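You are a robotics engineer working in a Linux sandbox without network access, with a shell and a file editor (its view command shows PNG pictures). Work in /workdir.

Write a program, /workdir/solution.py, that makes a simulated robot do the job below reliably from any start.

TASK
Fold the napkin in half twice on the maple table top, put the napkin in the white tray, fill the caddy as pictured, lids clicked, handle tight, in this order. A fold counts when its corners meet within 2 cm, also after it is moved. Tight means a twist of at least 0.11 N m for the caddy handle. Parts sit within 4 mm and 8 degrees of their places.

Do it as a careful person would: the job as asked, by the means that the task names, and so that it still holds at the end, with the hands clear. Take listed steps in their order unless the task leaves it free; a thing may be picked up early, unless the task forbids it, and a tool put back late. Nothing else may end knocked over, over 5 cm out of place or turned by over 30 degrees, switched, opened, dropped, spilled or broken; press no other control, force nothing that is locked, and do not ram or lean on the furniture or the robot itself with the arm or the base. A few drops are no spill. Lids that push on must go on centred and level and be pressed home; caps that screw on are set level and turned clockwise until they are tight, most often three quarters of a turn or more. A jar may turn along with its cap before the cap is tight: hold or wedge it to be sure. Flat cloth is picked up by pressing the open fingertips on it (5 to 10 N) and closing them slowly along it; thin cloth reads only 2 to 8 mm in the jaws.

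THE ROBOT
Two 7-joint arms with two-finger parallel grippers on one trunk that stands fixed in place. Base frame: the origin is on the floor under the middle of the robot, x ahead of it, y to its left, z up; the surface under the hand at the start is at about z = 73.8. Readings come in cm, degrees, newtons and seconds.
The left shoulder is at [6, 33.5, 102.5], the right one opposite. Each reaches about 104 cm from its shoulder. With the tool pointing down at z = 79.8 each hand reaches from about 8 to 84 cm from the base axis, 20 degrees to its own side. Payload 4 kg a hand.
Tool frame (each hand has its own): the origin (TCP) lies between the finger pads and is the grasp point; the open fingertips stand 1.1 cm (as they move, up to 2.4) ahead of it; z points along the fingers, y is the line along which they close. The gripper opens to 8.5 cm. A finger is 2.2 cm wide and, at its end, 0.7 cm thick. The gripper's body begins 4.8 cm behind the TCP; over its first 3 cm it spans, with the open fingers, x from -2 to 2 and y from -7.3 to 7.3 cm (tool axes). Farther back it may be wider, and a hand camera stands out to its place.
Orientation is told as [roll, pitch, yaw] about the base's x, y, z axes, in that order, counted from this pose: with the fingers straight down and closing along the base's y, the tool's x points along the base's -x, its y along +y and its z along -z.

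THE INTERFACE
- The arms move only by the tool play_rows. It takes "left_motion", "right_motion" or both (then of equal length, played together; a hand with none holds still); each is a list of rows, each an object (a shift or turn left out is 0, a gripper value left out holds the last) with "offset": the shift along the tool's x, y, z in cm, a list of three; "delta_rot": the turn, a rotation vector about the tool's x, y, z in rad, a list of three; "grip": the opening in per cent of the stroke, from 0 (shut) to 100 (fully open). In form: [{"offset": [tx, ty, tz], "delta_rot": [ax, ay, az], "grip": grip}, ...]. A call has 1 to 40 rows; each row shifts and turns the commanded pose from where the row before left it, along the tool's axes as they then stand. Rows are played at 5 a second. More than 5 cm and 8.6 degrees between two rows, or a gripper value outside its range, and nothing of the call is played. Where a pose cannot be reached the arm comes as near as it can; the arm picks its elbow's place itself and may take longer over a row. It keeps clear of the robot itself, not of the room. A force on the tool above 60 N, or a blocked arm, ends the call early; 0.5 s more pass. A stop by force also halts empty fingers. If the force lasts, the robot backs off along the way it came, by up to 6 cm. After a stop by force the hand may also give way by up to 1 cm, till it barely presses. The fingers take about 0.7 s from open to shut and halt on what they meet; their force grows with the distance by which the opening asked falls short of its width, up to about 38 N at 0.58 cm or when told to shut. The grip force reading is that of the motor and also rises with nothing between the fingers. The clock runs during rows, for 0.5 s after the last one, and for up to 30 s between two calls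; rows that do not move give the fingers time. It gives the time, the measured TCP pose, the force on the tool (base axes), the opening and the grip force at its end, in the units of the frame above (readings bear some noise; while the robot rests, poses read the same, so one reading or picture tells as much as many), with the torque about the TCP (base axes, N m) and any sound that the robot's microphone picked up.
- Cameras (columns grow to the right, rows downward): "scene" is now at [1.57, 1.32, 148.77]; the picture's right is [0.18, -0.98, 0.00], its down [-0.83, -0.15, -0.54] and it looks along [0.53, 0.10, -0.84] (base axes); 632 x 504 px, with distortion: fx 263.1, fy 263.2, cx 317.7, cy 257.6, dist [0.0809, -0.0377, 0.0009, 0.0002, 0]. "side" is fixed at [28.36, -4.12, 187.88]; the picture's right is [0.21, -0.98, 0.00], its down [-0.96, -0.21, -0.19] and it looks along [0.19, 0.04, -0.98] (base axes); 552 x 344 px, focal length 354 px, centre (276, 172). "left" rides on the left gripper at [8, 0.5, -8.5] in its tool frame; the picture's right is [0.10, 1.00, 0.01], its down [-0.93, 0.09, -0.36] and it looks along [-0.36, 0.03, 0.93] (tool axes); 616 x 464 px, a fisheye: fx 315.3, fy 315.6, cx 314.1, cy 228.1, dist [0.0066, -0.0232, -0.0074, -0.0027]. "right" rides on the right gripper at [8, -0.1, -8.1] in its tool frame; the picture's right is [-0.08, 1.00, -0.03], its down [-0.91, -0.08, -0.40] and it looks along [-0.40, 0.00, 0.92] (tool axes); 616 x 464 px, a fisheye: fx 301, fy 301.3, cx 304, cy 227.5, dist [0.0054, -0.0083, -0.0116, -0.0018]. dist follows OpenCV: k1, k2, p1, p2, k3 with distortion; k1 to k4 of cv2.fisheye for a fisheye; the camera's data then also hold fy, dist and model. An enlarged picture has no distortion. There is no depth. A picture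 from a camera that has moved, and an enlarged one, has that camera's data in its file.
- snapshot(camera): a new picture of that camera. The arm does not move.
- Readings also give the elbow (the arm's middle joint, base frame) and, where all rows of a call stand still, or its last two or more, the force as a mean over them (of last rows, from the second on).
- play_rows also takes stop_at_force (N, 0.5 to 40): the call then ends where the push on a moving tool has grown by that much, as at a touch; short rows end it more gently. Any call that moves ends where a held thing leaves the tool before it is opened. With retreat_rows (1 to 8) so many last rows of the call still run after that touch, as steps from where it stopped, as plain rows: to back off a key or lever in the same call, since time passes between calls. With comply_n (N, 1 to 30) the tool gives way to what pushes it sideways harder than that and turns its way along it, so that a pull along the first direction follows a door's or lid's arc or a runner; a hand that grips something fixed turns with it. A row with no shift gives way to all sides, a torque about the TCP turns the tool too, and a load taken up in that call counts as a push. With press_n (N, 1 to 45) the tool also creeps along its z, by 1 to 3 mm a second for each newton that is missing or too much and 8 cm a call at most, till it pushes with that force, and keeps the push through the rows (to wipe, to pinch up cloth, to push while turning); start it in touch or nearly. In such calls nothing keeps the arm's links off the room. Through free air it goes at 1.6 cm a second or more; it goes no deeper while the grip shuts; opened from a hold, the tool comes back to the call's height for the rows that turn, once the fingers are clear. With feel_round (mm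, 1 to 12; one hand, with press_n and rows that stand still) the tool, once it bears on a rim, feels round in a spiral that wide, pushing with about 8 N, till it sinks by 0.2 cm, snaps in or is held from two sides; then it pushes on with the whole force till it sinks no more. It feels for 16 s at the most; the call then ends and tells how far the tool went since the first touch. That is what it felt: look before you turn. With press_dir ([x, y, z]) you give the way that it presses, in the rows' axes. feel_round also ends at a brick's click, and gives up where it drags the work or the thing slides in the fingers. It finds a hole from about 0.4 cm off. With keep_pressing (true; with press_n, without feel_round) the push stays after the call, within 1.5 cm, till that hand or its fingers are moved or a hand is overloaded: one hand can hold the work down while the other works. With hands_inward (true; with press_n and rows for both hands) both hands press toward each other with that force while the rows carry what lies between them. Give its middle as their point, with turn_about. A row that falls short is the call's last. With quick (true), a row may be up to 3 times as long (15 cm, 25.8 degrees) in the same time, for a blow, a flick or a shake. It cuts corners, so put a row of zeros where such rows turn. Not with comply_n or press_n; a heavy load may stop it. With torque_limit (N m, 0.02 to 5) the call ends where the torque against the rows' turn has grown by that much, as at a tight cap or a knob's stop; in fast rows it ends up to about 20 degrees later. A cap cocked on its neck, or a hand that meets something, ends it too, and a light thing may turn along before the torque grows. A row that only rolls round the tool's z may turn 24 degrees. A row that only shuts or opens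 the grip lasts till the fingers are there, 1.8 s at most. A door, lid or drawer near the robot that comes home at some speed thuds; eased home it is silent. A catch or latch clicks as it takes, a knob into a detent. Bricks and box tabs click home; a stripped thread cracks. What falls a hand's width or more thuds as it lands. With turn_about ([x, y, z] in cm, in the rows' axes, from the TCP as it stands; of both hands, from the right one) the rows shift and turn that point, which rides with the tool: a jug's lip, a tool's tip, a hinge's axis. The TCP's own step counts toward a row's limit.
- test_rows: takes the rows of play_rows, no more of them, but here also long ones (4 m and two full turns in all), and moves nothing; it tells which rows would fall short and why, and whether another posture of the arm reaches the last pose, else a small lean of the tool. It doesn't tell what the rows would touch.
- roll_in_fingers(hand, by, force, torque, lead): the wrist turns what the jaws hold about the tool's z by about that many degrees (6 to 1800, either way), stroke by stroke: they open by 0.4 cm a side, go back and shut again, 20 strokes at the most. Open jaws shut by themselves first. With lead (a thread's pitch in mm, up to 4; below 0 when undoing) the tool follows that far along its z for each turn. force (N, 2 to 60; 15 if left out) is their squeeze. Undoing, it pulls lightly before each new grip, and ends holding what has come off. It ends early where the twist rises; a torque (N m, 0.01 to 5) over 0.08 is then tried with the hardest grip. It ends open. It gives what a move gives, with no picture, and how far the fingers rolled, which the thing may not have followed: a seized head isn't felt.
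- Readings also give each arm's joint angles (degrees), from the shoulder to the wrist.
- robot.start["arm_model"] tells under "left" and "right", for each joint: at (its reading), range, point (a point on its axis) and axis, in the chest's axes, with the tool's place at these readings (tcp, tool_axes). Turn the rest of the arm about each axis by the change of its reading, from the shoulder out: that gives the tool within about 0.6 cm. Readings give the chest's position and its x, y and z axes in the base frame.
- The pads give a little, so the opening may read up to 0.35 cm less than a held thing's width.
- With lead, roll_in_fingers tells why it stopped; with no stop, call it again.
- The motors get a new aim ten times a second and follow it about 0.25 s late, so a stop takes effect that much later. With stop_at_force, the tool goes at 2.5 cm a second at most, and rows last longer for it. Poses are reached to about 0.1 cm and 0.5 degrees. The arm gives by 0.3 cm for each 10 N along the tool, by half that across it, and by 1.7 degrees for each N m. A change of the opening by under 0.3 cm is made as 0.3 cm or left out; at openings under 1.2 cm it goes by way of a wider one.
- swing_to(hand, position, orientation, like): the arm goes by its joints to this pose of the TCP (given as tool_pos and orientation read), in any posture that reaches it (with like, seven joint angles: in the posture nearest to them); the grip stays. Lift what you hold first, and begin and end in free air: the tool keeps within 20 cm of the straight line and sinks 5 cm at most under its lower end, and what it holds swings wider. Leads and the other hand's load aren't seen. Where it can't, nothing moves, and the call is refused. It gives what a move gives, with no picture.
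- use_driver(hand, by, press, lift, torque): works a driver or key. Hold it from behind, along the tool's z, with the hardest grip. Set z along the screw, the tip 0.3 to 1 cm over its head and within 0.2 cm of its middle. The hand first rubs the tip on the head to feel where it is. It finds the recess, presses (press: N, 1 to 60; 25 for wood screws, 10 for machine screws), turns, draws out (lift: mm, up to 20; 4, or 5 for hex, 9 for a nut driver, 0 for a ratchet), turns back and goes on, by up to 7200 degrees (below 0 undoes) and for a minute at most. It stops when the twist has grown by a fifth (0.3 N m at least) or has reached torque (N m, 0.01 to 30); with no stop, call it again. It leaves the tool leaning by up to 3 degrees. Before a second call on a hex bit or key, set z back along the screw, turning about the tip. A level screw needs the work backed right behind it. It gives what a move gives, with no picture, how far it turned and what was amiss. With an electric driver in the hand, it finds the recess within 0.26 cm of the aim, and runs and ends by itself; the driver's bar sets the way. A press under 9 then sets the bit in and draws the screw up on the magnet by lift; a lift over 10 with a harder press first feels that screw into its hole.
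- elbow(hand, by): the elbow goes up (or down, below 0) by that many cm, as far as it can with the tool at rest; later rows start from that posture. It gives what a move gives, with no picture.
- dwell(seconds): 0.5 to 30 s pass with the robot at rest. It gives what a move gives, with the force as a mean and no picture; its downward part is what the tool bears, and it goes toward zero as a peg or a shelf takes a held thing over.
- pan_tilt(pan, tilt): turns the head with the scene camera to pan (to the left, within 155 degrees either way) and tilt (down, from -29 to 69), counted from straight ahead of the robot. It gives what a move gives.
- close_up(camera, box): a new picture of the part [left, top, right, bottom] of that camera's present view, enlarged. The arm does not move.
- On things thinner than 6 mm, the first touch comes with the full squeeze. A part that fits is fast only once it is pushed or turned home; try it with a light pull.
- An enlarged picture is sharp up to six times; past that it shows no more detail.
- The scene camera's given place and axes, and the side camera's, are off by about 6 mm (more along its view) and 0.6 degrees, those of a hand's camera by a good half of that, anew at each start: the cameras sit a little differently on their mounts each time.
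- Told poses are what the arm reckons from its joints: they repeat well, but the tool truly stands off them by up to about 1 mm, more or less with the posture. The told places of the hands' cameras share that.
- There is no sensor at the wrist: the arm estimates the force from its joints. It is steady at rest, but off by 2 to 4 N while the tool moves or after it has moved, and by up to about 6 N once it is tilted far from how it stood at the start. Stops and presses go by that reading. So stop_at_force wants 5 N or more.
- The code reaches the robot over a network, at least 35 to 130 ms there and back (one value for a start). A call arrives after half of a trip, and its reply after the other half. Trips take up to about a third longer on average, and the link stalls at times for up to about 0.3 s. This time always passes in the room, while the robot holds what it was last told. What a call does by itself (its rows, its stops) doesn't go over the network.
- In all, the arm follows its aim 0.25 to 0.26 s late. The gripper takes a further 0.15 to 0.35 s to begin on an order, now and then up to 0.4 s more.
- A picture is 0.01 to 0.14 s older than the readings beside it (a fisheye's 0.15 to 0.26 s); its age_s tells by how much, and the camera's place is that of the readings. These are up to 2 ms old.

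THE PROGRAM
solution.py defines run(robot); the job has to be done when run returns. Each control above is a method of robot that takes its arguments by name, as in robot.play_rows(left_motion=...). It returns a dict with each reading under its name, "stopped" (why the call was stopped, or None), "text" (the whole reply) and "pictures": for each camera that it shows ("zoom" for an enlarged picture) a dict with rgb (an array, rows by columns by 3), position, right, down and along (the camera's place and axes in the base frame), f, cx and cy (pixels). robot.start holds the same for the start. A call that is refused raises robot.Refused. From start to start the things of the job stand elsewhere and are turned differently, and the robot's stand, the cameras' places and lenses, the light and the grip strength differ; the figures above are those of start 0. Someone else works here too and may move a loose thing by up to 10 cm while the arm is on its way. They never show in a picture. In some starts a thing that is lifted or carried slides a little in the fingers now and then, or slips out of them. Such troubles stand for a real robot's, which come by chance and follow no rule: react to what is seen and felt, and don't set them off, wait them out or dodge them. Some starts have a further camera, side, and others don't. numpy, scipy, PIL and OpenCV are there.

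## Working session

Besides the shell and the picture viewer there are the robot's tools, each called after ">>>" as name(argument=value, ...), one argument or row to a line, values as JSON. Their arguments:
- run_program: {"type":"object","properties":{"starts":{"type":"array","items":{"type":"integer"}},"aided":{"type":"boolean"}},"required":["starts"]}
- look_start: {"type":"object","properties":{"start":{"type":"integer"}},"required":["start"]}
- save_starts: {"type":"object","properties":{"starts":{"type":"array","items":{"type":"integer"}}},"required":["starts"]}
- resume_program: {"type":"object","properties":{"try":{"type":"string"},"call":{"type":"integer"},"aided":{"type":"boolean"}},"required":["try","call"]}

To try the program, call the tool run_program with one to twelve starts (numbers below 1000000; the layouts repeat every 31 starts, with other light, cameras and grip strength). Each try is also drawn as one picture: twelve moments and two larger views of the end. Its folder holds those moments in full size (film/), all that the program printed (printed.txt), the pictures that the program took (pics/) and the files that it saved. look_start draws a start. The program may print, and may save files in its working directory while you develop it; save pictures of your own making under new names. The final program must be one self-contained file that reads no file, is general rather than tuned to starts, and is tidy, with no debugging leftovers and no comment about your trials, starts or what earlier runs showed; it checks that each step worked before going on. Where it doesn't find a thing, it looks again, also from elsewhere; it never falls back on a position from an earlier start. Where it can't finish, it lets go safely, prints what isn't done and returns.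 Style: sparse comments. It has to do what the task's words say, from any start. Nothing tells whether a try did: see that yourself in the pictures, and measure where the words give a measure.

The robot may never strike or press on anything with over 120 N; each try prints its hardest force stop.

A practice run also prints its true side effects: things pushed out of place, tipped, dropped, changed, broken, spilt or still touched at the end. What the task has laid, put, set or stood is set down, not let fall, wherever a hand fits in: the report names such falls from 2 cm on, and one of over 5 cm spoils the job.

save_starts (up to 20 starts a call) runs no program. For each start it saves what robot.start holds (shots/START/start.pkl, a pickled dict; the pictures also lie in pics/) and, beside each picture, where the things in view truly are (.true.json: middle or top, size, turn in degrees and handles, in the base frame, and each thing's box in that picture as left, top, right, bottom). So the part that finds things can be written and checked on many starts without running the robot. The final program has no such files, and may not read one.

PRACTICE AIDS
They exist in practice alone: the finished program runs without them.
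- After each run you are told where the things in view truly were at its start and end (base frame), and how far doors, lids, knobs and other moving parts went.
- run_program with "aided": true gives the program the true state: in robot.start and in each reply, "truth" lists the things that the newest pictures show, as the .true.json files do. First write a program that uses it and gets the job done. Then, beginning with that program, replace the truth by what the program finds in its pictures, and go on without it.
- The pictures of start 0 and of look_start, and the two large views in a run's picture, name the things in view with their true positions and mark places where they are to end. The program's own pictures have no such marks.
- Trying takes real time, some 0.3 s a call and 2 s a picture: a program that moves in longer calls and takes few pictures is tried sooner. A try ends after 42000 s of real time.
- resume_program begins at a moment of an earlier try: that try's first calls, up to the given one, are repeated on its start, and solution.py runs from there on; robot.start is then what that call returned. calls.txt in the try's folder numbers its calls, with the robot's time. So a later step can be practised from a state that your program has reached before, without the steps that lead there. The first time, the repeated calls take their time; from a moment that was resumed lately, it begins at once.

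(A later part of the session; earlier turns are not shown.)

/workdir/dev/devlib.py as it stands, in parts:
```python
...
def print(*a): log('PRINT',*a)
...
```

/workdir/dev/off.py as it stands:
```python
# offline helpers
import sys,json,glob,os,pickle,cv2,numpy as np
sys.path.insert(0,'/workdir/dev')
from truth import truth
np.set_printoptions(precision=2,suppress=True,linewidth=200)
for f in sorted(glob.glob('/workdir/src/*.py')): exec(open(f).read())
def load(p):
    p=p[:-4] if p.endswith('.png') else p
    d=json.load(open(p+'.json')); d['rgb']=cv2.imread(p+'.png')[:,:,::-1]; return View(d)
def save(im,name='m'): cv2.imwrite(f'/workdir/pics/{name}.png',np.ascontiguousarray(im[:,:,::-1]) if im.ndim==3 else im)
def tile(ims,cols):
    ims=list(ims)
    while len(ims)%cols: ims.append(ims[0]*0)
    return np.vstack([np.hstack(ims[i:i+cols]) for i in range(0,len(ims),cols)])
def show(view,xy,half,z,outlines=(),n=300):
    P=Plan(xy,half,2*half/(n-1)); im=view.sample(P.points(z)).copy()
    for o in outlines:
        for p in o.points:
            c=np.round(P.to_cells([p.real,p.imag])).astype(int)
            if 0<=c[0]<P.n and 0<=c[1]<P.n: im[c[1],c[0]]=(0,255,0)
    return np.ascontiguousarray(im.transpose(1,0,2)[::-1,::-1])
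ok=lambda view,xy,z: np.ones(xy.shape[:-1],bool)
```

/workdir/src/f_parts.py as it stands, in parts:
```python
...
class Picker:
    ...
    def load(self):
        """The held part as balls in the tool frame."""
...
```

```bash
cd /workdir && cat src/h_cloth.py dev/devlib.py dev/t7.py dev/t3.py dev/mk.sh dev/ed.py dev/br2.sh dev/pv.py dev/last.py
```

```text
NAPKIN, CHECK, HEM = 32., 1.165, 0.855

Corner = collections.namedtuple('Corner', 'xy yaw score plain')
Border = collections.namedtuple('Border', 'xy yaw plainness')


def standard(values):
    values = values - values.mean(-1, keepdims=True)
    return values / (np.linalg.norm(values, axis=-1, keepdims=True) + 1e-9)


class Cloth(Photo):
    """The checked napkin as a picture shows it."""

    def __init__(self, site, view, middle, half):
        self.table = table = site.table
        self.eye = view.eye
        self.view = view  # DEV
        super().__init__(view, middle, half, site.level(0.2), 0.15)
        self.blue = -self.tint.real - self.tint.imag
        open_top = table.in_view(view, self.xy, table.z) & ~self.covered(view, table.z, site.posts(['napkin', 'tray']))
        open_top &= self.rgb.max(2) > 25
        checks = open_top & (self.blue > 0.2) & (hue_gap(self.tint, 'blue') < 35)
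        checks = self.reshaped(self.reshaped(checks, cv2.MORPH_OPEN, 0.15), cv2.MORPH_CLOSE, 1.1)
        near = ndimage.distance_transform_edt(~self.largest(checks)) * self.cell
        bare = ~self.covered(view, table.z, site.posts(['napkin'])) & ~site.in_tray(self.xy, 0.)
        pale = table.woodiness(self.tint) < 0.5
        self.mask = self.largest(self.reshaped(open_top & pale & (near <= 1.9 * bare), cv2.MORPH_OPEN, 0.3))
        self.spots = self.xy[self.mask]
        self.area = len(self.spots) * self.cell ** 2

    def reshaped(self, mask, operation, radius):
        return cv2.morphologyEx(mask.astype(np.uint8), operation, self.disc(radius)) > 0

    @staticmethod
    def largest(mask):
        labels, count = ndimage.label(mask)
        return labels == 1 + np.argmax(np.bincount(labels.ravel(), minlength=2)[1:])

    def covered(self, view, z, posts):
        """The cells that these posts hide."""
        mask = np.zeros((self.n, self.n), np.uint8)
        for *xy, radius, top in posts:
            ends = self.to_cells([xy, view.eye[:2] + (xy - view.eye[:2]) * (view.eye[2] - z) / (view.eye[2] - z - top)])
            cv2.line(mask, *np.round(ends).astype(int).tolist(), 1, int(2 * radius / self.cell) + 2)
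        return mask > 0

    def pick(self, raster, places):
        cells = (places - complex(*self.origin)) / self.cell + (0.5 + 0.5j)
        return raster[cells.imag.astype(int).clip(0, self.n - 1), cells.real.astype(int).clip(0, self.n - 1)]

    def corners(self):
        """The napkin's own corners that lie flat and free. Their edges run along yaw and yaw + 90 degrees."""
        steps = HEM + (np.arange(-2, 9) + 0.5) * CHECK / 3
        patch = np.add.outer(steps, 1j * steps).ravel()
        patch = patch[np.abs(patch) < 4.3]
        around = np.r_[steps - 0.5j, 1j * steps - 0.5]
        first, second = ((-1) ** ((part(patch) - HEM) // CHECK) for part in (np.real, np.imag))
        patterns = standard(np.array([first + second, first - second]))
        share = self.mean(self.mask, 2.5)
        rim = self.reshaped(self.mask, cv2.MORPH_DILATE, 0.7) & (share > 0.14) & (share < 0.33)
        places, yaws = self.xy[rim] @ [1, 1j], np.arange(0, 360, 4)
        scores = np.zeros((self.n, self.n))
        kinds = np.zeros((self.n, self.n), int)
        trials = []
        for spin in np.exp(1j * np.radians(yaws)):
            inner, outer = (np.add.outer(places, offsets * spin) for offsets in (patch, around))
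            shape = self.pick(self.mask, inner).mean(1) ** 2 * (1 - self.pick(self.mask, outer).mean(1))
            trials += list(np.abs(patterns @ standard(self.pick(self.blue, inner)).T) * shape)
        scores[rim], kinds[rim] = np.max(trials, 0), np.argmax(trials, 0)
        return [Corner(xy, yaws[kinds[cell] // 2], score, kinds[cell] % 2 == 0)
                for xy, cell, score in self.peaks(scores, 0.7, 4, 3.)]

    def near_corners(self):
        """The two corners of a whole hem that lies stretched out nearest to the robot, or none."""
        pairs = [(a, b) for a, b in itertools.permutations(self.corners, 2)
                 if a.plain != b.plain and 22 < norm(a.xy - b.xy) < NAPKIN + 1.5
                 and abs(wrap(heading(b.xy - a.xy) - a.yaw)) < 30 and abs(wrap(heading(a.xy - b.xy) - b.yaw - 90)) < 30]
        return min(pairs, key=lambda pair: self.table.local(pair[0].xy + pair[1].xy)[0], default=())

    def footprint(self):
        """The spots that are cloth even if the heap stands up and hides the table behind it."""
        sight = self.spots - self.eye[:2]
        return self.spots[self.read(self.mask, self.spots + 2.2 * sight / (self.eye[2] - self.table.z)) > 0.5]

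    def border(self):
        """Points a centimetre apart, anticlockwise round the cloth, and how plainly each lies on a flat, straight hem."""
        line = max(cv2.findContours(self.mask.astype(np.uint8), cv2.RETR_EXTERNAL, cv2.CHAIN_APPROX_NONE)[0], key=len)
        line = ndimage.gaussian_filter1d(self.to_xy(line[::-1, 0]), 2, axis=0, mode='wrap') @ [1, 1j]
        walked = np.cumsum(np.abs(line - np.roll(line, 1)))
        line = np.interp(np.arange(1, walked[-1]), walked, line)
        chords = np.roll(line, -3) - np.roll(line, 3)
        window = np.add.outer(np.arange(-7.5, 8), 1j * np.arange(1, 9)).ravel() * CHECK / 4
        blue = standard(self.pick(self.blue, line[:, None] + np.outer(chords / np.abs(chords), window)))
        waves = [np.abs(blue @ np.exp(1j * np.pi * part(window) / CHECK)) for part in (np.real, np.imag)]
        plainness = 2 * np.min(waves, 0) / np.sqrt(len(window)) * np.interp(np.abs(chords), [5.5, 5.85], [0, 1])
        return Border(np.c_[line.real, line.imag], np.degrees(np.angle(chords)), plainness)

    def locate(self, corner, goal):
        """Count checks from a corner to a point of the cloth: its place, and how clear the checks were on the way."""
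        axes = way(corner.yaw + np.array([0, 90])).T
        steps = np.linspace(-2, 2, 17) * CHECK
        window = np.stack(np.meshgrid(steps, steps), -1).reshape(-1, 2)
        weights = np.outer(np.hanning(17), np.hanning(17)).ravel() / 64
        place = corner.xy + goal @ axes
        for _ in range(4):
            spots = np.linspace(corner.xy + 2.5 * axes.sum(0), place, 40)[:, None] + window
            blue = self.read(self.blue, spots)
            blue -= (blue @ weights)[:, None]
            blue /= np.sqrt(blue ** 2 @ weights + 1e-6)[:, None]
            carrier = 1j * np.exp(-1j * np.pi * ((spots - corner.xy) @ axes.T - HEM) / CHECK)
            waves = np.einsum('nm,nmk->nk', blue * weights, carrier)
            slip = np.unwrap(np.angle(waves * np.sign(waves[0].real)), axis=0)[-1] * CHECK / np.pi
            place = corner.xy + (goal - slip) @ axes
        return place, np.abs(waves).min() / 0.45

    def box(self):
        """The smallest rectangle round the cloth: middle, the long side's yaw, length and width."""
        middle, sides, yaw = cv2.minAreaRect(self.spots.astype(np.float32))
        return np.array(middle), yaw + 90 * (sides[1] > sides[0]), max(sides), min(sides)

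    def posts(self):
        """The heap as upright cylinders, highest in its middle."""
        depth = (ndimage.distance_transform_edt(self.mask) * self.cell)[::8, ::8]
        keep = (depth > 0.5) & ((depth < 2) | (np.indices(depth.shape) % 2 == 0).all(0))
        return [(*xy, min(d, 2.), min(1 + d, 4.5)) for xy, d in zip(self.xy[::8, ::8][keep], depth[keep])]


# ---- dev helpers ----
import time, pickle, os, re
_LOG = open('log.txt', 'w', buffering=1)
np.set_printoptions(precision=2, suppress=True, linewidth=200)
def log(*a): _LOG.write(' '.join(map(str,a))+'\n')
def print(*a): log('PRINT',*a)
class Spy:
    def __init__(s, robot):
        s._r = robot; s.Refused = robot.Refused; s.n = 0; s.t0 = time.time(); s.truth = {}
        s.resumed = None
        s.start = robot.start
        if 'arm_model' not in robot.start or robot.start.get('time_s', 1) > 0:
            k = int(re.search(r'start(\d+)', os.getcwd()).group(1))
            s.start = pickle.load(open(f'/workdir/dev/starts/{k}.pkl', 'rb')); s.resumed = robot.start
        else:
            k = int(re.search(r'start(\d+)', os.getcwd()).group(1))
            pickle.dump(dict(robot.start), open(f'/workdir/dev/starts/{k}.pkl', 'wb'))
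        s.k = k
        for t in (s.start.get('truth') or []) + (robot.start.get('truth') or []): s.truth[t['name']] = t
    def __getattr__(s, name):
        def f(**kw):
            t = time.time(); s.n += 1
            try: o = getattr(s._r, name)(**kw)
            except s.Refused as e:
                log(f'  #{s.n} {name} REFUSED {e}'); raise
            for th in o.get('truth') or []: s.truth[th['name']] = th
            hs = [h for h in ('left', 'right') if h + '_motion' in kw or kw.get('hand') == h]
            ex = ' '.join(f"{h[0].upper()} {o[h+'_tool_pos']} {o[h+'_orientation']} F{o[h+'_force']} g{o[h+'_finger_gap']} j{[round(x) for x in o[h+'_joint angles']]}" for h in hs if h + '_tool_pos' in o)
            opt = {k: v for k, v in kw.items() if 'motion' not in k and k not in ('hand', 'position', 'orientation', 'like')}
            log(f"  #{s.n} {name} {opt or ''} r{time.time()-t:.1f} t{o.get('time_s','')} {ex} {(o.get('stopped') or '')[:150]}")
            return o
        return f
def dev_bot(robot):
    global SPY
    SPY = Spy(robot); bot = Bot(SPY)
    if SPY.resumed is not None:
        bot.state.update(SPY.resumed)
        if 'left_tool_pos' not in SPY.resumed: bot.wait(0.5)
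        bot.look('scene')
    return bot
def nap(tag=''):
    n = SPY.truth.get('napkin')
    if n: log('NAP', tag, n['own_corners'], 'open', n['lies_open'], 'top', n['top_z'], {k: v for k, v in n.items() if k not in ('own_corners', 'lies_open', 'top_z', 'box', 'name', 'corners')})
    return n and np.array(n['own_corners'])

def checkpoint(site,tag):
    """state for resume_program"""
    b=site.bot; plain=lambda s:s and tuple(s)
    d=dict(errors=b.errors,whites=b.whites,wood=b.wood,table=dict(site.table.__dict__),caddy=plain(site.caddy),tray=plain(site.tray),parts={n:tuple(p) for n,p in site.parts.items()},
           fitted=site.fitted,ahead=site.ahead,arm=site.arm.name,heap=site.heap,n=SPY.n)
    pickle.dump(d,open(f'state_{tag}.pkl','wb'))
def restore(site,path):
    d=pickle.load(open(path,'rb')); b=site.bot
    b.errors,b.whites,b.wood=d['errors'],d['whites'],d['wood']; site.table=Table.__new__(Table); site.table.__dict__.update(d['table'])
    site.caddy,site.tray=Sighting(*d['caddy']),Sighting(*d['tray']); site.parts={n:Sighting(*p) for n,p in d['parts'].items()}
    site.fitted,site.ahead,site.arm,site.heap=d['fitted'],d['ahead'],getattr(b,d['arm']),d['heap']; SPY.n+=d['n']
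def check(site):
    T=SPY.truth
    nm=lambda n:'caddy handle' if n[1]=='wooden' else n[1]+(' sprinkle shaker' if n[0]=='shaker' else ' shaker lid')
    if T: log('CHECK z %.2f'%(site.table.z-T['maple table top']['top'][2]),len(site.parts),np.array([norm(p.xy-T[nm(n)]['centre'][:2]) for n,p in site.parts.items() if nm(n) in T]))
def guarded(f):
    def run(robot):
        try: f(dev_bot(robot))
        except Exception:
            import traceback; log(traceback.format_exc())
    return run
SHOTS=[0]
def snapshot(site):
    """table-aligned top view with mask outline and corners"""
    tb,c=site.table,site.cloth; k=0.14
    S,Tt=np.meshgrid(np.arange(42,-4,-k),np.arange(80,20,-k),indexing='ij')
    xy=tb.corner+S[...,None]*tb.inward+Tt[...,None]*tb.leftward
    im=c.view.sample(np.dstack([xy,np.full(S.shape,tb.z+.2)])).copy()
    m=c.read(c.mask,xy)>0.5; im[m&~ndimage.binary_erosion(m)]=(0,255,0)
    px=lambda p:tuple(int(v) for v in ((np.array([42,80])-tb.local(p))/k)[::-1])
    for q in c.corners: cv2.circle(im,px(q.xy),7,(255,0,0),1)
    n=SPY.truth.get('napkin')
    if n:
        cs=np.array(n['own_corners'])
        for i,p in enumerate(cs): cv2.putText(im,str(i),px(p),0,0.45,(255,255,0),1)
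        D=np.linalg.norm(cs[:,None]-cs,axis=2)
        log('NAP',SHOTS[0],'call',SPY.n,n['lies_open'],*((' '.join('%.1f,%.1f,%.1f'%(*tb.local(p),p[2]-tb.z) for p in cs),'near',np.sort(D,1)[:,1].round(1),'spread %.1f'%D.max(),'box %.1f %.1f'%c.box()[2:]) if np.sort(D,1)[:,1].max()<6 else ()))
    cv2.imwrite(f'pics/9{SHOTS[0]:02d}.png',im[:,:,::-1]); checkpoint(site,SHOTS[0]); SHOTS[0]+=1
def resumed(bot,run,tag):
    site=Site(bot); restore(site,f'/workdir/runs/{run}/state_{tag}.pkl'); site.survey(); SHOTS[0]=10*(tag//10+1)
    return site,Folder(Picker(site))
def hanging(site,tag='HANG',arms=None):
    if not SPY.truth: return
    b=site.bot; tb=site.table; m=np.mean([a.tip for a in arms or b.arms],0); keep(b.zoom('scene',m-7*UP,16))
    log(tag,' '.join('%.1f,%.1f,%.1f'%(*(tb.local(p)-tb.local(m)),p[2]-m[2]) for p in np.array(SPY.truth['napkin']['own_corners'])))

import json
P={}
def params(**d):
    q=json.load(open('/workdir/dev/queue.json')); P.update(d)
    if q: P.update(q[0]); log('PARAMS',q[0]); json.dump(q[1:],open('/workdir/dev/queue.json','w'))
KEPT=[0]
def keep(view,flip=False):
    cv2.imwrite(f'pics/k{KEPT[0]:02d}.png',view.rgb[::-1,::-1,::-1] if flip else view.rgb[:,:,::-1]); KEPT[0]+=1
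def lag(site):
    if not P.get('lag'): return
    b=site.bot; b.wait(0.5); c=np.array(SPY.truth['napkin']['own_corners']); log(' lag',np.linalg.norm(c-b.right.tip,axis=1).round(1),b.left.gap,b.right.gap)
def lag2(site,tag=''):
    b=site.bot; b.wait(0.5); c=site.table.local(np.array(SPY.truth['napkin']['own_corners']))
    log(' ',tag,'len %.1f lag %.1f %.1f across %.1f %.1f s %.1f %.1f mid %.1f'%(c[0,1]-c[1,1],c[3,1]-c[0,1],c[1,1]-c[2,1],c[3,0]-c[0,0],c[2,0]-c[1,0],c[0,0],c[1,0],c[:,1].mean()-site.table.local(b.right.tip)[1]),b.left.gap,b.right.gap)
def ridge(site):
    if SPY.truth: keep(site.bot.zoom('scene',(site.bot.left.tip+site.bot.right.tip)/2,14))
@guarded
def run(bot):
    params(in_l=4,in_r=2.5,g2=8,f2=8,lag=1,to=4.0,n=2,h=2.2)
    site,F=resumed(bot,'035_start0',20); tb=site.table; L,A=bot.arms; D=F.draper
    def see(): keep(bot.zoom('right',A.tip,7),True)
    plan=F.second_crease()
    for arm,(_,pos,R) in plan.stances.items():
        site.travel(arm, arm.within_reach(pos + at(3*arm.side*tb.leftward, 9), R), R, 8)
    def to(h,gap,speed=1.5):
        bot.move_both({arm:(pos+h*UP+R[:,2]*(tip_reach(8)-tip_reach(gap)),R) for arm,(_,pos,R) in plan.stances.items()},speed=speed)
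    to(6,8); lag2(site)
    for i in range(P['n']):
        to(0.5,8)
        bot.play({arm:D.closing_rows(arm,p,P['to']) for arm,p in plan.pinches.items()},press_n=P['f2']); lag2(site,'stroke'); see()
        to(1.2 if i<P['n']-1 else P['h'],P['to'])
        if i<P['n']-1: bot.play({arm:[{'grip':800/8.5},{}] for arm in bot.arms})
        lag2(site,'open')
    for g in (2,1,0):
        bot.play({arm:[{'grip':g*100/8.5},{}] for arm in bot.arms}); lag2(site,g)
        if g in (2,0): see()
    lag(site)
    bot.move_both({a:(a.pos+14*UP,None) for a in bot.arms},speed=1.5); lag(site); see()
    hanging(site)
@guarded
def run(bot):
    site=Site(bot)
    site.explore(); site.feel_table(); site.calibrate(); check(site); snapshot(site)
    F=Folder(Picker(site)); log('lane',F.lane())
    F.fold_once(); F.fold_again(); F.into_tray()
#!/bin/bash
# mk.sh exp.py : library + dev helpers + experiment -> solution.py
cd /workdir; cat src/*.py dev/devlib.py "$@" > solution.py; python3 -m py_compile solution.py
def sub(path,a,b,n=1):
    path='/workdir/src/'+[f for f in __import__('os').listdir('/workdir/src') if f.startswith(path)][0] if len(path)==1 else path
    s=open(path).read(); assert s.count(a)>=1,(path,a); open(path,'w').write(s.replace(a,b) if n==0 else s.replace(a,b,n))
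def swap(path,first,after,new):
    """replace from `first` up to (not including) `after`"""
    path='/workdir/src/'+[f for f in __import__('os').listdir('/workdir/src') if f.startswith(path)][0] if len(path)==1 else path
    s=open(path).read(); i=s.index(first); j=s.index(after,i) if after else len(s); open(path,'w').write(s[:i]+new+s[j:])
#!/bin/bash
# compact log of the n newest runs
/workdir/dev/br.sh $1 400 | grep -v '^strays\|^calib\|^CHECK\|^lane\|^slid' | sed 's/np.float64//g; s/,\([-0-9]\)/;\1/g; s/[]()[,'"'"']//g; s/^NAP \([0-9]*\) call \([0-9]*\)/#\1@\2/; s/pinched/pin/; s/stretched/str/; s/ 14 True//; s/ 14 False/r/; s/right/R/g; s/left/L/g' | awk '/^==/{printf "\n%s\n",$0;next} /^HANG|spread|^creases|^PRINT|^judge/{printf "\n%s | ",$0;next} {printf "%s | ",$0}'; echo
# pv.py cols width run:idx,idx run:idx ... -> pics/m.png  (idx = file-name prefix)
import sys,glob,cv2,numpy as np
cols,w=int(sys.argv[1]),int(sys.argv[2]); ims=[]
for a in sys.argv[3:]:
    d,ix=a.split(':')
    for i in ix.split(','):
        for f in sorted(glob.glob(f'/workdir/runs/{d}/pics/{i}*.png' if i!='9' else f'/workdir/runs/{d}/pics/9??.png')):
            im=cv2.imread(f); im=cv2.resize(im,(w,int(w*im.shape[0]/im.shape[1])),interpolation=cv2.INTER_AREA)
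            cv2.putText(im,f.split('/')[-3][9:]+' '+f.split('/')[-1][:-4],(3,12),0,0.45,(0,255,0)); ims.append(im)
h=max(i.shape[0] for i in ims); ims=[np.pad(i,((0,h-i.shape[0]),(0,0),(0,0))) for i in ims]
while len(ims)%cols: ims.append(ims[0]*0)
cv2.imwrite('/workdir/pics/m.png',np.vstack([np.hstack(ims[i:i+cols]) for i in range(0,len(ims),cols)]))
# last.py cols width n [runs back]: montage of pictures saved by keep() and snapshot() in the newest runs
import sys,os
ds=sorted(os.listdir('/workdir/runs'))[-int(sys.argv[3]):]
os.system(f'python3 /workdir/dev/pv.py {sys.argv[1]} {sys.argv[2]} '+' '.join(d+':'+(sys.argv[4] if len(sys.argv)>4 else 'k,9') for d in ds))
```

```bash
cd /workdir && cat src/e_site.py
```

```text
ROUGH_TABLE_HEIGHT = 74.
HANDLE, UPRIGHT = ('handle', 'wooden'), ('knob', 'wooden')
RADII = {'handle': HANDLE_RADIUS, 'knob': HANDLE_RADIUS, 'shaker': SHAKER_RADIUS, 'lid': LID_RADIUS}
HEIGHTS = {'handle': 2 * HANDLE_RADIUS, 'knob': HANDLE_LENGTH, 'shaker': SHAKER_HEIGHT, 'lid': LID_HEIGHT}
FINDERS = {'shaker': find_shakers, 'lid': find_lids}

Stance = collections.namedtuple('Stance', 'cost pos axes')


def hand_balls(gap):
    """The hand as balls in the tool frame: x, y, z and radius."""
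    reach, pad = tip_reach(gap), gap / 2
    finger = [(x, pad + 0.4 + 0.1 * z, reach - z, 0.45) for x in (-0.7, 0.7) for z in (0.45, 1.3, 2.2)]
    finger += [(0, pad + 0.8, reach - 3.4, 1.1), (0, pad + 1.5, reach - 5.2, 1.6), (0, 3.2 + pad / 2, -6.3, 2.)]
    half = np.array(finger + [(0, 1.6, -6.6, 2.)])
    body = [(0, 0, -12, 4.3), (0, 0, -18, 4.8), (0, 0, -24, 4.8), (0, 0, -30, 5.5), (-4.8, 0, -12.5, 2.2)]
    camera = [(8.6, 0, -9.7, 2.2), (6, 0, -12, 1.5), (5.5, 0, -18, 4.2)]
    return np.vstack([half, half * [1, -1, 1, 1], body, camera])


def part_posts(kind, xy, yaw):
    steps = (-3.4, 0, 3.4) if kind == 'handle' else (0,)
    return [(*(xy + s * way(yaw)), RADII[kind] + 0.3 * bool(s), HEIGHTS[kind]) for s in steps]


def tilted(yaws, tilts):
    """All these yaws with all these leans about the line along which the fingers close."""
    yaws, tilts = (np.ravel(v).astype(float) for v in np.meshgrid(yaws, tilts))
    return yaws, (way(yaws) * tilts).T


class Site:
    """What stands where on the table, and how the hands get about between it."""

    def __init__(self, bot):
        self.bot = bot
        self.ahead = bot.state['head pan, tilt'][0]
        self.table = self.caddy = self.tray = self.cloth = self.scene = self.arm = self.stood_at = None
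        self.heap = []
        self.parts = {}
        self.fitted = {}

    def level(self, height):
        return self.table.z + height

    def well(self, colour):
        return self.caddy.xy + spun(WELLS[colour], self.caddy.yaw)

    def in_tray(self, xy, margin):
        return np.abs((xy - self.tray.xy) @ way(self.tray.yaw + np.array([0, 90]))).max(-1) < TRAY_HALF + margin

    def posts(self, skip=()):
        """Everything on the table as upright cylinders: x, y, radius and height."""
        posts = [post for name, part in self.parts.items() if name not in skip
                 for post in part_posts(name[0], part.xy, part.yaw)]
        posts += [(*(self.caddy.xy if name == HANDLE else self.well(name[1])), RADII[name[0]], top)
                  for name, top in self.fitted.items() if name not in skip]
        if 'caddy' not in skip:
            posts += [(*(self.caddy.xy + spun(offset, self.caddy.yaw)), 1.7, CADDY_HEIGHT)
                      for offset in itertools.product(np.linspace(-5.1, 5.1, 5), repeat=2)]
        if 'tray' not in skip:
            rim = Outline.square(TRAY_HALF - 0.6, 0.3, 14).placed(self.tray.xy, self.tray.yaw)
            posts += [(p.real, p.imag, 0.8, TRAY_HEIGHT) for p in rim.points]
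        if 'napkin' not in skip:
            posts += self.heap
        return np.array(posts)

    def room(self, centres, radii, skip=()):
        """The distance from each ball to the nearest thing on the table."""
        heights = centres[..., 2] - self.table.z
        room = np.full(heights.shape, 30.)
        posts = self.posts(skip)
        flat = centres.reshape(-1, 3)[:, :2]
        posts = posts[np.all((posts[:, :2] > flat.min(0) - 10) & (posts[:, :2] < flat.max(0) + 10), axis=1)]
        for x, y, radius, top in posts:
            aside, above = np.hypot(centres[..., 0] - x, centres[..., 1] - y) - radius, heights - top
            room = np.minimum(room, np.hypot(np.maximum(aside, 0), np.maximum(above, 0))
                              + np.minimum(np.maximum(aside, above), 0))
        for foot, yaw in self.table.boards:
            behind, across = ((centres[..., :2] - foot) @ way(yaw + a) for a in (0, 90))
            beyond = np.array([(BOARD_SLOPE * heights - behind - 0.5) * 0.89, behind - BOARD_FOOT,
                               np.abs(across) - BOARD_HALF - 0.5, heights - BOARD_HEIGHT])
            room = np.minimum(room, np.linalg.norm(np.maximum(beyond, 0), axis=0) + np.minimum(beyond.max(0), 0))
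        return room - radii

    def clearance(self, pos, axes, gap, skip=(), load=()):
        """The room that the hand and its load have at each of many poses."""
        balls = np.vstack([hand_balls(gap), *load])
        centres = pos[:, None] + np.einsum('nij,mj->nmi', axes, balls[:, :3])
        over_table = np.where(balls[:, 2] < -4, centres[..., 2] - balls[:, 3] - self.table.z, 30)
        return np.minimum(self.room(centres, balls[:, 3], skip), over_table).min(1)

    def stances(self, arm, point, depth, yaws, leans, gap, skip=()):
        """Poses that have the point this deep along the fingers, each with a cost for strain and lack of room."""
        axes = tool(yaws, leans)
        pos = point - axes[..., 2] * depth
        room = self.clearance(pos, axes, gap, skip)
        cost = (arm.strain(pos, axes, yaws) + 0.6 * np.linalg.norm(leans, axis=1)
                + 80 * np.maximum(0, 0.5 - room) + 5 * np.maximum(0, 2 - room))
        return [Stance(*stance) for stance in zip(cost, pos, axes)]

    def stance(self, *arguments, **options):
        return min(self.stances(*arguments, **options), key=lambda stance: stance.cost)

    def route(self, arm, pos, R, gap=None, skip=(), load=()):
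        """Poses that lead up, across and down to a pose, no higher than the things between demand."""
        widest = max(arm.gap, gap or 0)
        for z in min(arm.pos[2], pos[2]) + np.arange(0, 42, 1.5):
            first = arm.within_reach(at(arm.pos, max(z, arm.pos[2])), arm.axes)
            last = arm.within_reach(at(pos, max(z, pos[2])), R)
            across = arm.path(last, R, start=(first, arm.axes), speed=1.5)
            room = self.clearance(*map(np.array, zip(*across)), widest, skip, load)
            if room.min() > 1:
                break
        poses = arm.path(first) if norm(first - arm.pos) > 0.1 else []
        poses += poses[-1:] + arm.path(last, R, start=(first, arm.axes), speed=3.5 if len(load) else 4.5)
        return poses + (poses[-1:] + arm.path(pos, R, start=poses[-1]) if norm(last - pos) > 0.1 else [])

    def travel(self, arm, pos, R, gap=None, skip=(), load=()):
        for _ in range(2):
            poses = self.route(arm, pos, R, gap, skip, load)
            stopped = arm.play(arm.rows(poses + poses[-1:] * 2, gap))
            if stopped and len(load):
                raise Trouble(stopped)
            if norm(arm.pos - pos) < 0.8 and angle_between(arm.axes, R) < 2.5:
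                return
            blocked = norm(arm.force) > 9
            self.unwind(arm, pos, R)
            if blocked:
                break
        raise Trouble(f'the {arm.name} hand does not reach its place')

    def unwind(self, arm, pos, R):
        """Take up a fresh posture high above a pose."""
        arm.move(arm.within_reach(at(arm.pos, max(arm.pos[2], self.level(30))), arm.axes))
        try:
            arm.swing(arm.within_reach(at(pos, max(pos[2], self.level(34))), R), R)
        except self.bot.robot.Refused:
            pass

    def parking(self, arm):
        bearing = arm.side * 38 + self.ahead * (1.5 if arm.side * self.ahead > 0 else 0.5)
        return at(arm.shoulder[:2] + 35 * way(bearing), ROUGH_TABLE_HEIGHT + 33), tool(bearing + 180)

    def park(self, *arms):
        """Take the hands out of the head camera's view."""
        motions = {}
        for arm in arms or self.bot.arms:
            pos, R = self.parking(arm)
            if norm(arm.pos - pos) > 2:
                motions[arm] = arm.rows(self.route(arm, pos, R) if self.tray else arm.path(pos, R))
        if motions:
            self.bot.play(motions)

    def explore(self):
        """Find the table, the caddy and the tray, turning the head where they are not in view."""
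        straight = self.ahead
        for pan in (0, -30, 30, -60, 60):
            self.ahead = straight + pan
            self.park()
            self.bot.call('pan_tilt', pan=self.ahead, tilt=53)
            self.scene = view = self.bot.panorama()
            self.bot.whites['scene'] = view.white = white_of(view.rgb)
            self.table = Table(view, ROUGH_TABLE_HEIGHT)
            self.bot.wood = view.wood = self.table.wood
            if self.take_stock():
                self.arm = min(self.bot.arms, key=lambda arm: norm(self.caddy.xy - arm.shoulder[:2]) + 8 * arm.side)
                return
        raise Trouble('the caddy and the tray are not to be seen')

    def survey(self):
        self.park()
        self.scene = self.bot.panorama()
        self.take_stock()

    def take_stock(self):
        view, table = self.scene, self.table
        caddy = find_caddy(view, table.spot(28, 35), 42, self.level(CADDY_HEIGHT), table.in_view) or self.caddy
        tray = find_tray(view, table.spot(28, 70), 48, self.level(TRAY_HEIGHT), table.in_view) or self.tray
        if not (caddy and tray):
            return False
        known = self.parts.get(HANDLE)
        handle = known and find_handle(view, known.xy, 2, self.level(HANDLE_RADIUS), within(known.xy, 2))
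        self.caddy, self.tray = caddy, tray
        self.parts = {HANDLE: handle._replace(score=known.score)} if handle and known.score > 0.5 else {}
        self.add_sightings(view, table.spot(28, table.local(caddy.xy)[1] + 10), 42)
        self.cloth = Cloth(self, view, table.spot(24, table.local(tray.xy)[1] - 18), 44)
        self.heap = self.cloth.posts()
        return True

    def look_at_cloth(self, middle):
        self.cloth = Cloth(self, self.bot.zoom('scene', at(middle, self.table.z), 22), middle, 30)
        self.heap = self.cloth.posts()
        if self.cloth.area < 20:
            raise Trouble('the napkin is not to be seen')

    def add_sightings(self, view, middle, half):
        """Note the parts in a picture that are not yet known."""
        def wanted(*names):
            return not any(name in self.parts or name in self.fitted for name in names)

        for kind, find in FINDERS.items():
            seen = by_colour(find(view, middle, half, self.level(HEIGHTS[kind]), self.unclaimed))
            self.parts.update({(kind, colour): part for colour, part in seen.items() if wanted((kind, colour))})
        if wanted(HANDLE, UPRIGHT):
            seen = {HANDLE: find_handle(view, middle, half, self.level(HANDLE_RADIUS), self.off_tray)}
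            if self.stood_at is not None:
                seen[UPRIGHT] = find_upright_handle(view, self.stood_at, 12, self.level(HANDLE_LENGTH))
            name = max(seen, key=lambda name: seen[name].score if seen[name] else 0)
            if seen[name]:
                self.parts[name] = seen[name]

    def unclaimed(self, view, xy, z):
        """Which places on a level are in view and do not show a thing that is known already."""
        free = self.table.in_view(view, xy, z)
        claims = [(self.caddy.xy, CADDY_HALF, CADDY_HEIGHT), (self.tray.xy, TRAY_HALF, TRAY_HEIGHT)]
        claims += [(part.xy, 1.7, height) for name, part in self.parts.items() if name != HANDLE
                   for height in np.arange(HEIGHTS[name[0]], 0, -1.4)]
        claims += [(self.well(name[1]), 1.7, height) for name, top in self.fitted.items() if name != HANDLE
                   for height in (top, top - 2)]
        for middle, radius, height in claims:
            seen_at = view.eye[:2] + (middle - view.eye[:2]) * (view.eye[2] - z) / (view.eye[2] - self.level(height))
            free &= np.linalg.norm(xy - seen_at, axis=-1) > radius
        return free & (self.table.local(xy)[..., 1] < self.table.local(self.tray.xy)[1] + 5)

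    def off_tray(self, view, xy, z):
        """A strip of wood between the tray and the napkin can look like the handle."""
        return self.unclaimed(view, xy, z) & ~self.in_tray(xy, 4.)

    def bareness(self, spots, radius):
        """The share of bare wood round each spot."""
        photo = Photo(self.scene, self.caddy.xy, 45, self.table.z, 0.25)
        return photo.read(photo.mean(np.abs(photo.tint - self.table.wood) < 0.16, radius), spots)

    def feel_table(self):
        """Find the table's height by touching a bare spot beside the caddy."""
        arm, table = self.arm, self.table
        spots = Plan(self.caddy.xy, 30, 1.5).xy
        bare = self.bareness(spots, 4.5)
        room = np.minimum(self.room(np.dstack([spots, np.full(bare.shape, table.z)]), 0.), table.local(spots).min(2))
        worth = (60 * bare + 3 * np.minimum(room, 7) - 0.1 * np.linalg.norm(spots - table.spot(16, 36), axis=2)
                 - np.maximum(0, np.abs(np.linalg.norm(spots - arm.shoulder[:2], axis=2) - 50) - 16))
        spot = spots[np.unravel_index(worth.argmax(), worth.shape)]
        _, pos, R = self.stance(arm, at(spot, table.z), tip_reach(0), *tilted(range(0, 360, 15), [0]), 0)
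        self.travel(arm, pos + 9 * UP, R, 0)
        arm.move(pos + 4 * UP, R)
        if not arm.move(pos - 4 * UP, R, speed=0.4, stop_at_force=6):
            raise Trouble('the table top was not felt')
        table.z = arm.tip[2]
        arm.shift(5 * UP)

    def landmarks(self, view):
        """Where a picture shows the rings and the round parts."""
        marks = {}
        caddy = find_caddy(view, self.caddy.xy, 12, self.level(CADDY_HEIGHT), within(self.caddy.xy, 3))
        for colour in WELLS if caddy else ():
            marks['ring', colour] = snap(view, RING, caddy.xy + spun(WELLS[colour], caddy.yaw), 0,
                                         self.level(CADDY_HEIGHT), 0.2, turns=False)
        for name, part in self.parts.items():
            top = self.level(HEIGHTS[name[0]])
            if name != HANDLE and view.sees(at(part.xy, top), 40):
                for seen in FINDERS[name[0]](view, part.xy, 6, top, within(part.xy, 2.5))[:1]:
                    marks[name] = seen[:3]
        return {name: view.project(at(xy, self.level(HEIGHTS.get(name[0], CADDY_HEIGHT))))
                for name, (xy, _, share) in marks.items() if share > 0.7}

    def calibrate(self):
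        """Look at the caddy from several sides and find how the cameras truly sit on their mounts."""
        arm, bot = self.arm, self.bot
        crowd = np.mean([self.caddy.xy] + [part.xy for part in self.parts.values()], axis=0)
        shots = [(0, self.scene, self.landmarks(self.scene))]
        for roll, height, share in ((-100, 20, 0.6), (-40, 11, 0.), (20, 22, 1.), (100, 13, 0.2)):
            point = at(self.caddy.xy + share * (crowd - self.caddy.xy), self.level(height))
            outward = arm.bearing(point)
            yaws, tilts = np.meshgrid(outward + 180 + roll + np.array([-15, 0, 15]), np.arange(0, 31, 5))
            _, pos, R = self.stance(arm, point, 0, yaws.ravel(), np.outer(tilts, way(outward)), STROKE)
            self.travel(arm, pos, R, STROKE)
            view = bot.look(arm.name)
            if len(shots) == 1:
                bot.whites[arm.name] = view.white = self.cast_of(view)
            shots.append((1, view, self.landmarks(view)))
        errors = adjust_mounts(shots, self.caddy, self.parts, self.table.z)
        bot.errors['scene'], bot.errors[arm.name] = errors
        self.scene = self.scene.remounted(errors[0], self.scene.axes)
        self.table = Table(self.scene, self.table.z)
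        self.take_stock()

    def cast_of(self, view):
        """A camera's colour cast, from how it shows the bare wood."""
        photo = Photo(self.scene, view.eye, 14, self.table.z, 0.5)
        rgb = view.sample(photo.points(self.table.z))
        shades = tint(rgb[(np.abs(photo.tint - self.table.wood) < 0.1) & (rgb.max(2) < 250) & (rgb.max(2) > 70)])
        return np.median(shades.real) + 1j * np.median(shades.imag) - self.table.wood if len(shades) else 0j


def within(middle, radius):
    return lambda view, xy, z: np.linalg.norm(xy - middle[:2], axis=-1) < radius


def adjust_mounts(shots, caddy, parts, table):
    """The mounting errors of the head's and the hand's camera that make all pictures agree."""
    names = [name for name in parts if name != HANDLE]

    def misses(guess):
        places = {('ring', colour): at(guess[12:14] + spun(well, guess[14]), table + CADDY_HEIGHT)
                  for colour, well in WELLS.items()}
        places.update({name: at(xy, table + HEIGHTS[name[0]]) for name, xy in zip(names, guess[15:].reshape(-1, 2))})
        result = [guess[:12] / np.repeat([0.7, 0.6, 0.4, 0.35], 3)]
        for camera, view, marks in shots:
            view = view.remounted(guess[6 * camera:6 * camera + 6], view.axes)
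            result += [(view.project(places[name]) - pixel) / 0.6 for name, pixel in marks.items()]
        return np.concatenate(result)

    guess = np.concatenate([np.zeros(12), caddy.xy, [caddy.yaw]] + [parts[name].xy for name in names])
    for loss in ('soft_l1', 'cauchy'):
        guess = optimize.least_squares(misses, guess, loss=loss, f_scale=2.5).x
    log('calib', guess[:12], 'rms', np.sqrt(np.mean(misses(guess)[12:] ** 2)) * 0.6, [len(s[2]) for s in shots])  # DEV
    return guess[:6], guess[6:12]
```

```bash
cd /workdir && cat dev/br.sh; ls runs | tail -20; cat runs/061_start25/log.txt | grep -v '^  #' | tail -30; python3 - <<'E'
import json,glob
d=json.load(open(glob.glob('/workdir/shots/0/pics/*scene*.true.json')[0]))
for t in (d if isinstance(d,list) else d.get('things',d)):
    if 'napkin' in str(t.get('name','')): print(t)
E
```

```text
#!/bin/bash
# br.sh n [width]: non-call lines of the n newest runs
cd /workdir; for d in $(ls runs | tail -$1); do echo "== $d"; grep -v '^  #\|^    \s*[~^]\|^  File\|^Traceback\|^    [a-zA-Z]' runs/$d/log.txt | cut -c1-${2:-200}; done
051_start0
052_start0
053_start0
054_start0
055_start0
056_start0
057_start0
058_start0
059_start1
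059_start2
059_start25
059_start7
060_start1
060_start2
060_start25
060_start7
061_start10
061_start2
061_start25
061_start7
lane 46.16809866477386
strays {'yellow shaker': 0, 'blue lid': 0, 'purple lid': 0}
strays {'yellow shaker': 0, 'blue lid': 0}
strays {'blue lid': 0}
take -53 (4.7, 14, True)
pinched 16 [('left', [36.1, 36.5], 0.24)]
carried [('left', 1.7, 1)]
NAP 1 call 64 0.27
NAP 2 call 66 0.24
take -50 (4.7, 14, True)
pinched 1 [('right', [8.2, 43.6], 0.53)]
stretched 20.4 -> 31.0 pull -0.1 1
NAP 3 call 77 0.42
take -116 (4.7, 14, True)
pinched 0 [('left', [5.6, 48.2], 0.64)]
stretched 25.2 -> 31.0 pull 1.5 1
NAP 4 call 92 0.84
NAP 5 call 94 0.8
NAP 6 call 108 0.89
creases [[np.float64(0.98), np.float64(0.98), np.float64(0.98)], [np.float64(1.01), np.float64(1.01), np.float64(1.01)]] [-74, -70]
pinched 5 [('left', [21.2, 58.0], 0.2), ('right', [21.5, 34.0], 0.4)]
stretched 23.4 -> 24.7 pull 1.2 5
HANG 0.8,-16.1,-14.6 0.9,15.9,-14.6 -0.2,16.0,-14.8 0.6,-15.1,-14.5
NAP 7 call 137 0.52 4.7,30.2,0.4 4.2,62.2,0.1 4.2,62.5,0.1 4.9,31.1,0.5 near [0.9 0.3 0.3 0.9] spread 32.4 box 33.1 16.7
pinched 30 [('left', [17.9, 46.5], 0.35), ('right', [6.6, 46.3], 0.29)]
stretched 11.0 -> 11.8 pull 0.9 3
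HANG -0.4,-1.9,-15.2 0.4,-5.4,-13.1 -0.4,-6.4,-13.0 0.7,-5.3,-13.3
NAP 8 call 172 0.27 3.6,42.9,0.1 5.9,39.5,0.1 5.8,39.1,0.1 5.7,40.2,0.1 near [3.4 0.4 0.4 0.7] spread 4.4 box 18.7 17.1
pinched 2 [('left', [20.5, 52.4], 1.23)]
NAP 9 call 193 0.25 21.4,64.9,0.5 23.3,68.1,0.6 23.3,68.4,0.7 23.6,66.4,0.5 near [2.6 0.3 0.3 1.7] spread 4.0 box 18.2 15.5
{'name': 'napkin', 'centre': [58.8, 9.7, 75.5], 'corners': [[70.7, -1.1, 73.8], [58.3, 20.8, 76.2], [51.7, 19.1, 73.9], [60.3, -4.7, 74.7]], 'top_z': 80.1, 'own_corners': [[51.7, 19.1, 73.9], [52.2, 12.8, 74.0], [70.7, -1.1, 73.8], [52.4, 11.7, 75.3]], 'lies_open': 0.29, 'box': [290, 213, 365, 250]}
```

```bash
cd /workdir
cat dev/fk.py dev/truth.py dev/space.py dev/states.py; python3 - <<'E'
import pickle,numpy as np
np.set_printoptions(precision=2,suppress=True,linewidth=200)
s=pickle.load(open('/workdir/shots/0/start.pkl','rb'))
for k,v in s['arm_model']['right'].items(): print(k,np.array(v).tolist())
E
cat dev/n5.py; ls dev/starts
```

```text
exec(open('/workdir/dev/off.py').read())
def fk(model,q):
    P=np.array(model['point'],float); A=np.array(model['axis'],float); P=np.vstack([P,model['tcp']])
    for i in range(7):
        R=turn(A[i],q[i]-model['at'][i]); P[i+1:]=(P[i+1:]-P[i])@R.T+P[i]; A[i+1:]=A[i+1:]@R.T
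    return P+[0,0,102.5]
if __name__=='__main__':
    s=pickle.load(open('/workdir/dev/starts/2.pkl','rb')); m=s['arm_model']
    print(m['left']['range'], m['left']['axis'][0])
    print(fk(m['left'],[67, 73, 56, 50, -36, 84, 66]).round(0).tolist()); print(fk(m['right'],[0, 90, -100, 59, 94, 98, 27]).round(0).tolist())
    import re
    for r in ('059_start2','059_start7'):
      for l in open(f'/workdir/runs/{r}/log.txt'):
        if 'press_n' in l:
            js=re.findall(r'j(\[[^]]*\])',l)
            if len(js)==2: print(l[:7],[fk(m[h],eval(j))[[3,5]].round(0).tolist() for h,j in zip(('left','right'),js)])
import json,glob,pickle,numpy as np
def truth(s):
    th={}
    for f in glob.glob(f'/workdir/shots/{s}/pics/*.true.json'):
        for t in json.load(open(f))['things']: th[t['name']]=t
    return th
from truth import *
import cv2
from scipy import ndimage
ims=[]
for s in range(31):
    th=truth(s); T=th['maple table top']; a=np.radians(T['yaw']+90); c=np.array(T['top'][:2])
    M=np.array([[np.cos(a),np.sin(a)],[-np.sin(a),np.cos(a)]])
    tf=lambda p:M@(np.array(p[:2])-c)+[33.75,83.05]
    k=2
    occ=np.zeros((68*k+40,130*k),np.uint8)
    def box(p,sz,yaw,img,v=255):
        b=np.radians(yaw); R=np.array([[np.cos(b),-np.sin(b)],[np.sin(b),np.cos(b)]])
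        P=np.array([p+R@(np.array(q)*sz[:2]/2) for q in((1,1),(-1,1),(-1,-1),(1,-1))])
        cv2.fillPoly(img,[np.round((P[:,::-1]+[0,10])*k).astype(np.int32)],v)
    A=T['yaw']+90
    box(tf(th['tray']['top']),np.array([21.,21]),th['tray']['yaw']-A,occ)
    box(tf(th['sprinkle caddy']['centre']),np.array([13.,13]),th['sprinkle caddy']['yaw']-A,occ)
    if 'caddy leaflet' in th:
        l=th['caddy leaflet']; lp,ly=tf(l['centre']),l['yaw']-A
    else: lp,ly=np.array([51,33.]),-88
    box(lp,np.array([42,19.3]),ly,occ)
    occ[:,92*k:]=255
    occ2=occ.copy()
    for n,t in th.items():
        if 'shaker' in n: box(tf(t['centre']),np.array([3.6,3.6]),0,occ2,160)
        if 'handle' in n: box(tf(t['centre']),np.array([9.2,2.8]),t['yaw']-A,occ2,160)
    out=[]
    for o in (occ,occ2):
        o=o.copy(); o[:10*k]=80; o[77*k:]=80; o[:,:1]=80
        D=ndimage.distance_transform_edt(o==0)/k-ndimage.distance_transform_edt(o>0)/k
        best=(-99,)
        for ang in range(-45,45,5):
            K=np.zeros((50*k+1,50*k+1),np.uint8); cv2.fillPoly(K,[np.round(cv2.boxPoints(((25*k,25*k),(32*k,32*k),ang))).astype(np.int32)],1)
            E=cv2.erode(np.clip(D*10+100,0,255).astype(np.uint8),K); i=np.unravel_index(E.argmax(),E.shape)
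            if E.max()/10-10>best[0]: best=(round(E.max()/10-10,1),ang,i[0]/k-10,i[1]/k)
        out.append(best)
    print(s,'nap',tf(th['napkin']['centre']).round(),'leaf',(lp.round(),ly) if 'caddy leaflet' in th else '',*[tuple(float(x) for x in o) for o in out])
    im=cv2.cvtColor(o,cv2.COLOR_GRAY2BGR); b=out[0]
    cv2.polylines(im,[np.round(cv2.boxPoints(((b[3]*k,(b[2]+10)*k),(32*k,32*k),b[1]))).astype(np.int32)],1,(0,255,0))
    cv2.putText(im,str(s),(5,15),0,0.5,(0,255,255)); ims.append(im[::-1,::-1][:,50:])
ims.append(ims[0]*0)
cv2.imwrite('../pics/m.png',np.vstack([np.hstack(ims[i:i+8]) for i in range(0,32,8)]))
# offline: all panoramas of a run as Site objects
exec(open('/workdir/dev/off.py').read())
import re
log=print
class _R: pass
def sites(run,pick=None):
    d=f'/workdir/runs/{run}'; k=int(re.search(r'start(\d+)',run).group(1))
    st=pickle.load(open(sorted(glob.glob(d+'/state_*.pkl'))[0],'rb'))
    fs=sorted(f[:-5] for f in glob.glob(d+'/pics/[0-8]*.json'))
    idx=[i for i,f in enumerate(fs) if f.endswith('scene') and len(fs[i+1:i+9])==8 and all(g.endswith('zoom') for g in fs[i+1:i+9])]
    for j,i in enumerate(idx):
        if pick is not None and j not in pick and j-len(idx) not in pick: continue
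        _R.start=pickle.load(open(f'/workdir/dev/starts/{k}.pkl','rb')); b=Bot(_R); site=Site(b)
        b.errors,b.whites,b.wood=st['errors'],st['whites'],st['wood']; site.table=Table.__new__(Table); site.table.__dict__.update(st['table']); site.arm=getattr(b,st['arm'])
        site.caddy,site.tray=Sighting(*st['caddy']),Sighting(*st['tray'])
        b.views['scene']=load(fs[i]); vs=[b.corrected('scene',load(f)) for f in fs[i:i+9]]
        site.scene=stitch(vs[0],vs[1:]); site.take_stock(); yield j,site
def topview(site,k=0.14,s=(42,-4),t=(80,20)):
    tb=site.table; S,Tt=np.meshgrid(np.arange(*s,-k),np.arange(*t,-k),indexing='ij')
    xy=tb.corner+S[...,None]*tb.inward+Tt[...,None]*tb.leftward
    im=site.scene.sample(np.dstack([xy,np.full(S.shape,tb.z+.2)])).copy()
    return im,(lambda p:tuple(int(round(v)) for v in ((np.array([s[0],t[0]])-tb.local(p))/k)[::-1])),xy
at [-30.58, 34.44, -68.83, 89.3, 32.5, 78.65, 138.53]
range [[-175.0, 175.0], [-126.0, 126.0], [-175.0, 175.0], [2.0, 145.0], [-175.0, 175.0], [-117.0, 117.0], [-175.0, 175.0]]
point [[6.0, -33.0, -12.84], [5.73, -33.46, 0.0], [15.65, -40.06, 17.35], [25.58, -45.67, 35.04], [40.64, -31.72, 31.33], [48.43, -24.85, 29.27], [48.45, -24.8, 12.52]]
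axis [[0.0, 0.0, 1.0], [0.5087, 0.8609, 0.0], [-0.4869, 0.2877, -0.8247], [-0.4783, 0.7022, 0.5274], [-0.7368, -0.6477, 0.1941], [-0.6602, 0.7511, 0.0004], [-0.0018, -0.0021, 1.0]]
slides [False, False, False, False, False, False, False]
tcp [48.47, -24.77, -1.68]
tool_axes [[-1.0, 0.0027, -0.0018], [0.0027, 1.0, 0.0021], [0.0018, 0.0021, -1.0]]
exec(open('/workdir/dev/states.py').read())
import time
for run,pick in (('059_start1',(0,)),('059_start7',(4,)),('033_start22',(0,))):
    for j,site in sites(run,pick):
        F=Folder(Picker(site)); t=time.time()
        for a in site.bot.arms: site.bot.state[a.name+'_tool_pos']=site.parking(a)[0]
        site.parts={n:p for n,p in site.parts.items() if n not in F.strays()}
        class Stop(Exception): pass
        def pinch(plan,f=None): print('   cost',round(plan.cost),[(a.name,site.table.local(s.pos),norm(yaw_and_lean(s.axes)[1]).__round__()) for a,s in plan.stances.items()]); raise Stop
        F.draper.pinch=pinch; F.first_crease()
        try: F.open_up()
        except Stop: print('   ',run,j,round(time.time()-t,1))
0.pkl
1.pkl
10.pkl
19.pkl
2.pkl
22.pkl
23.pkl
25.pkl
29.pkl
3.pkl
7.pkl
```

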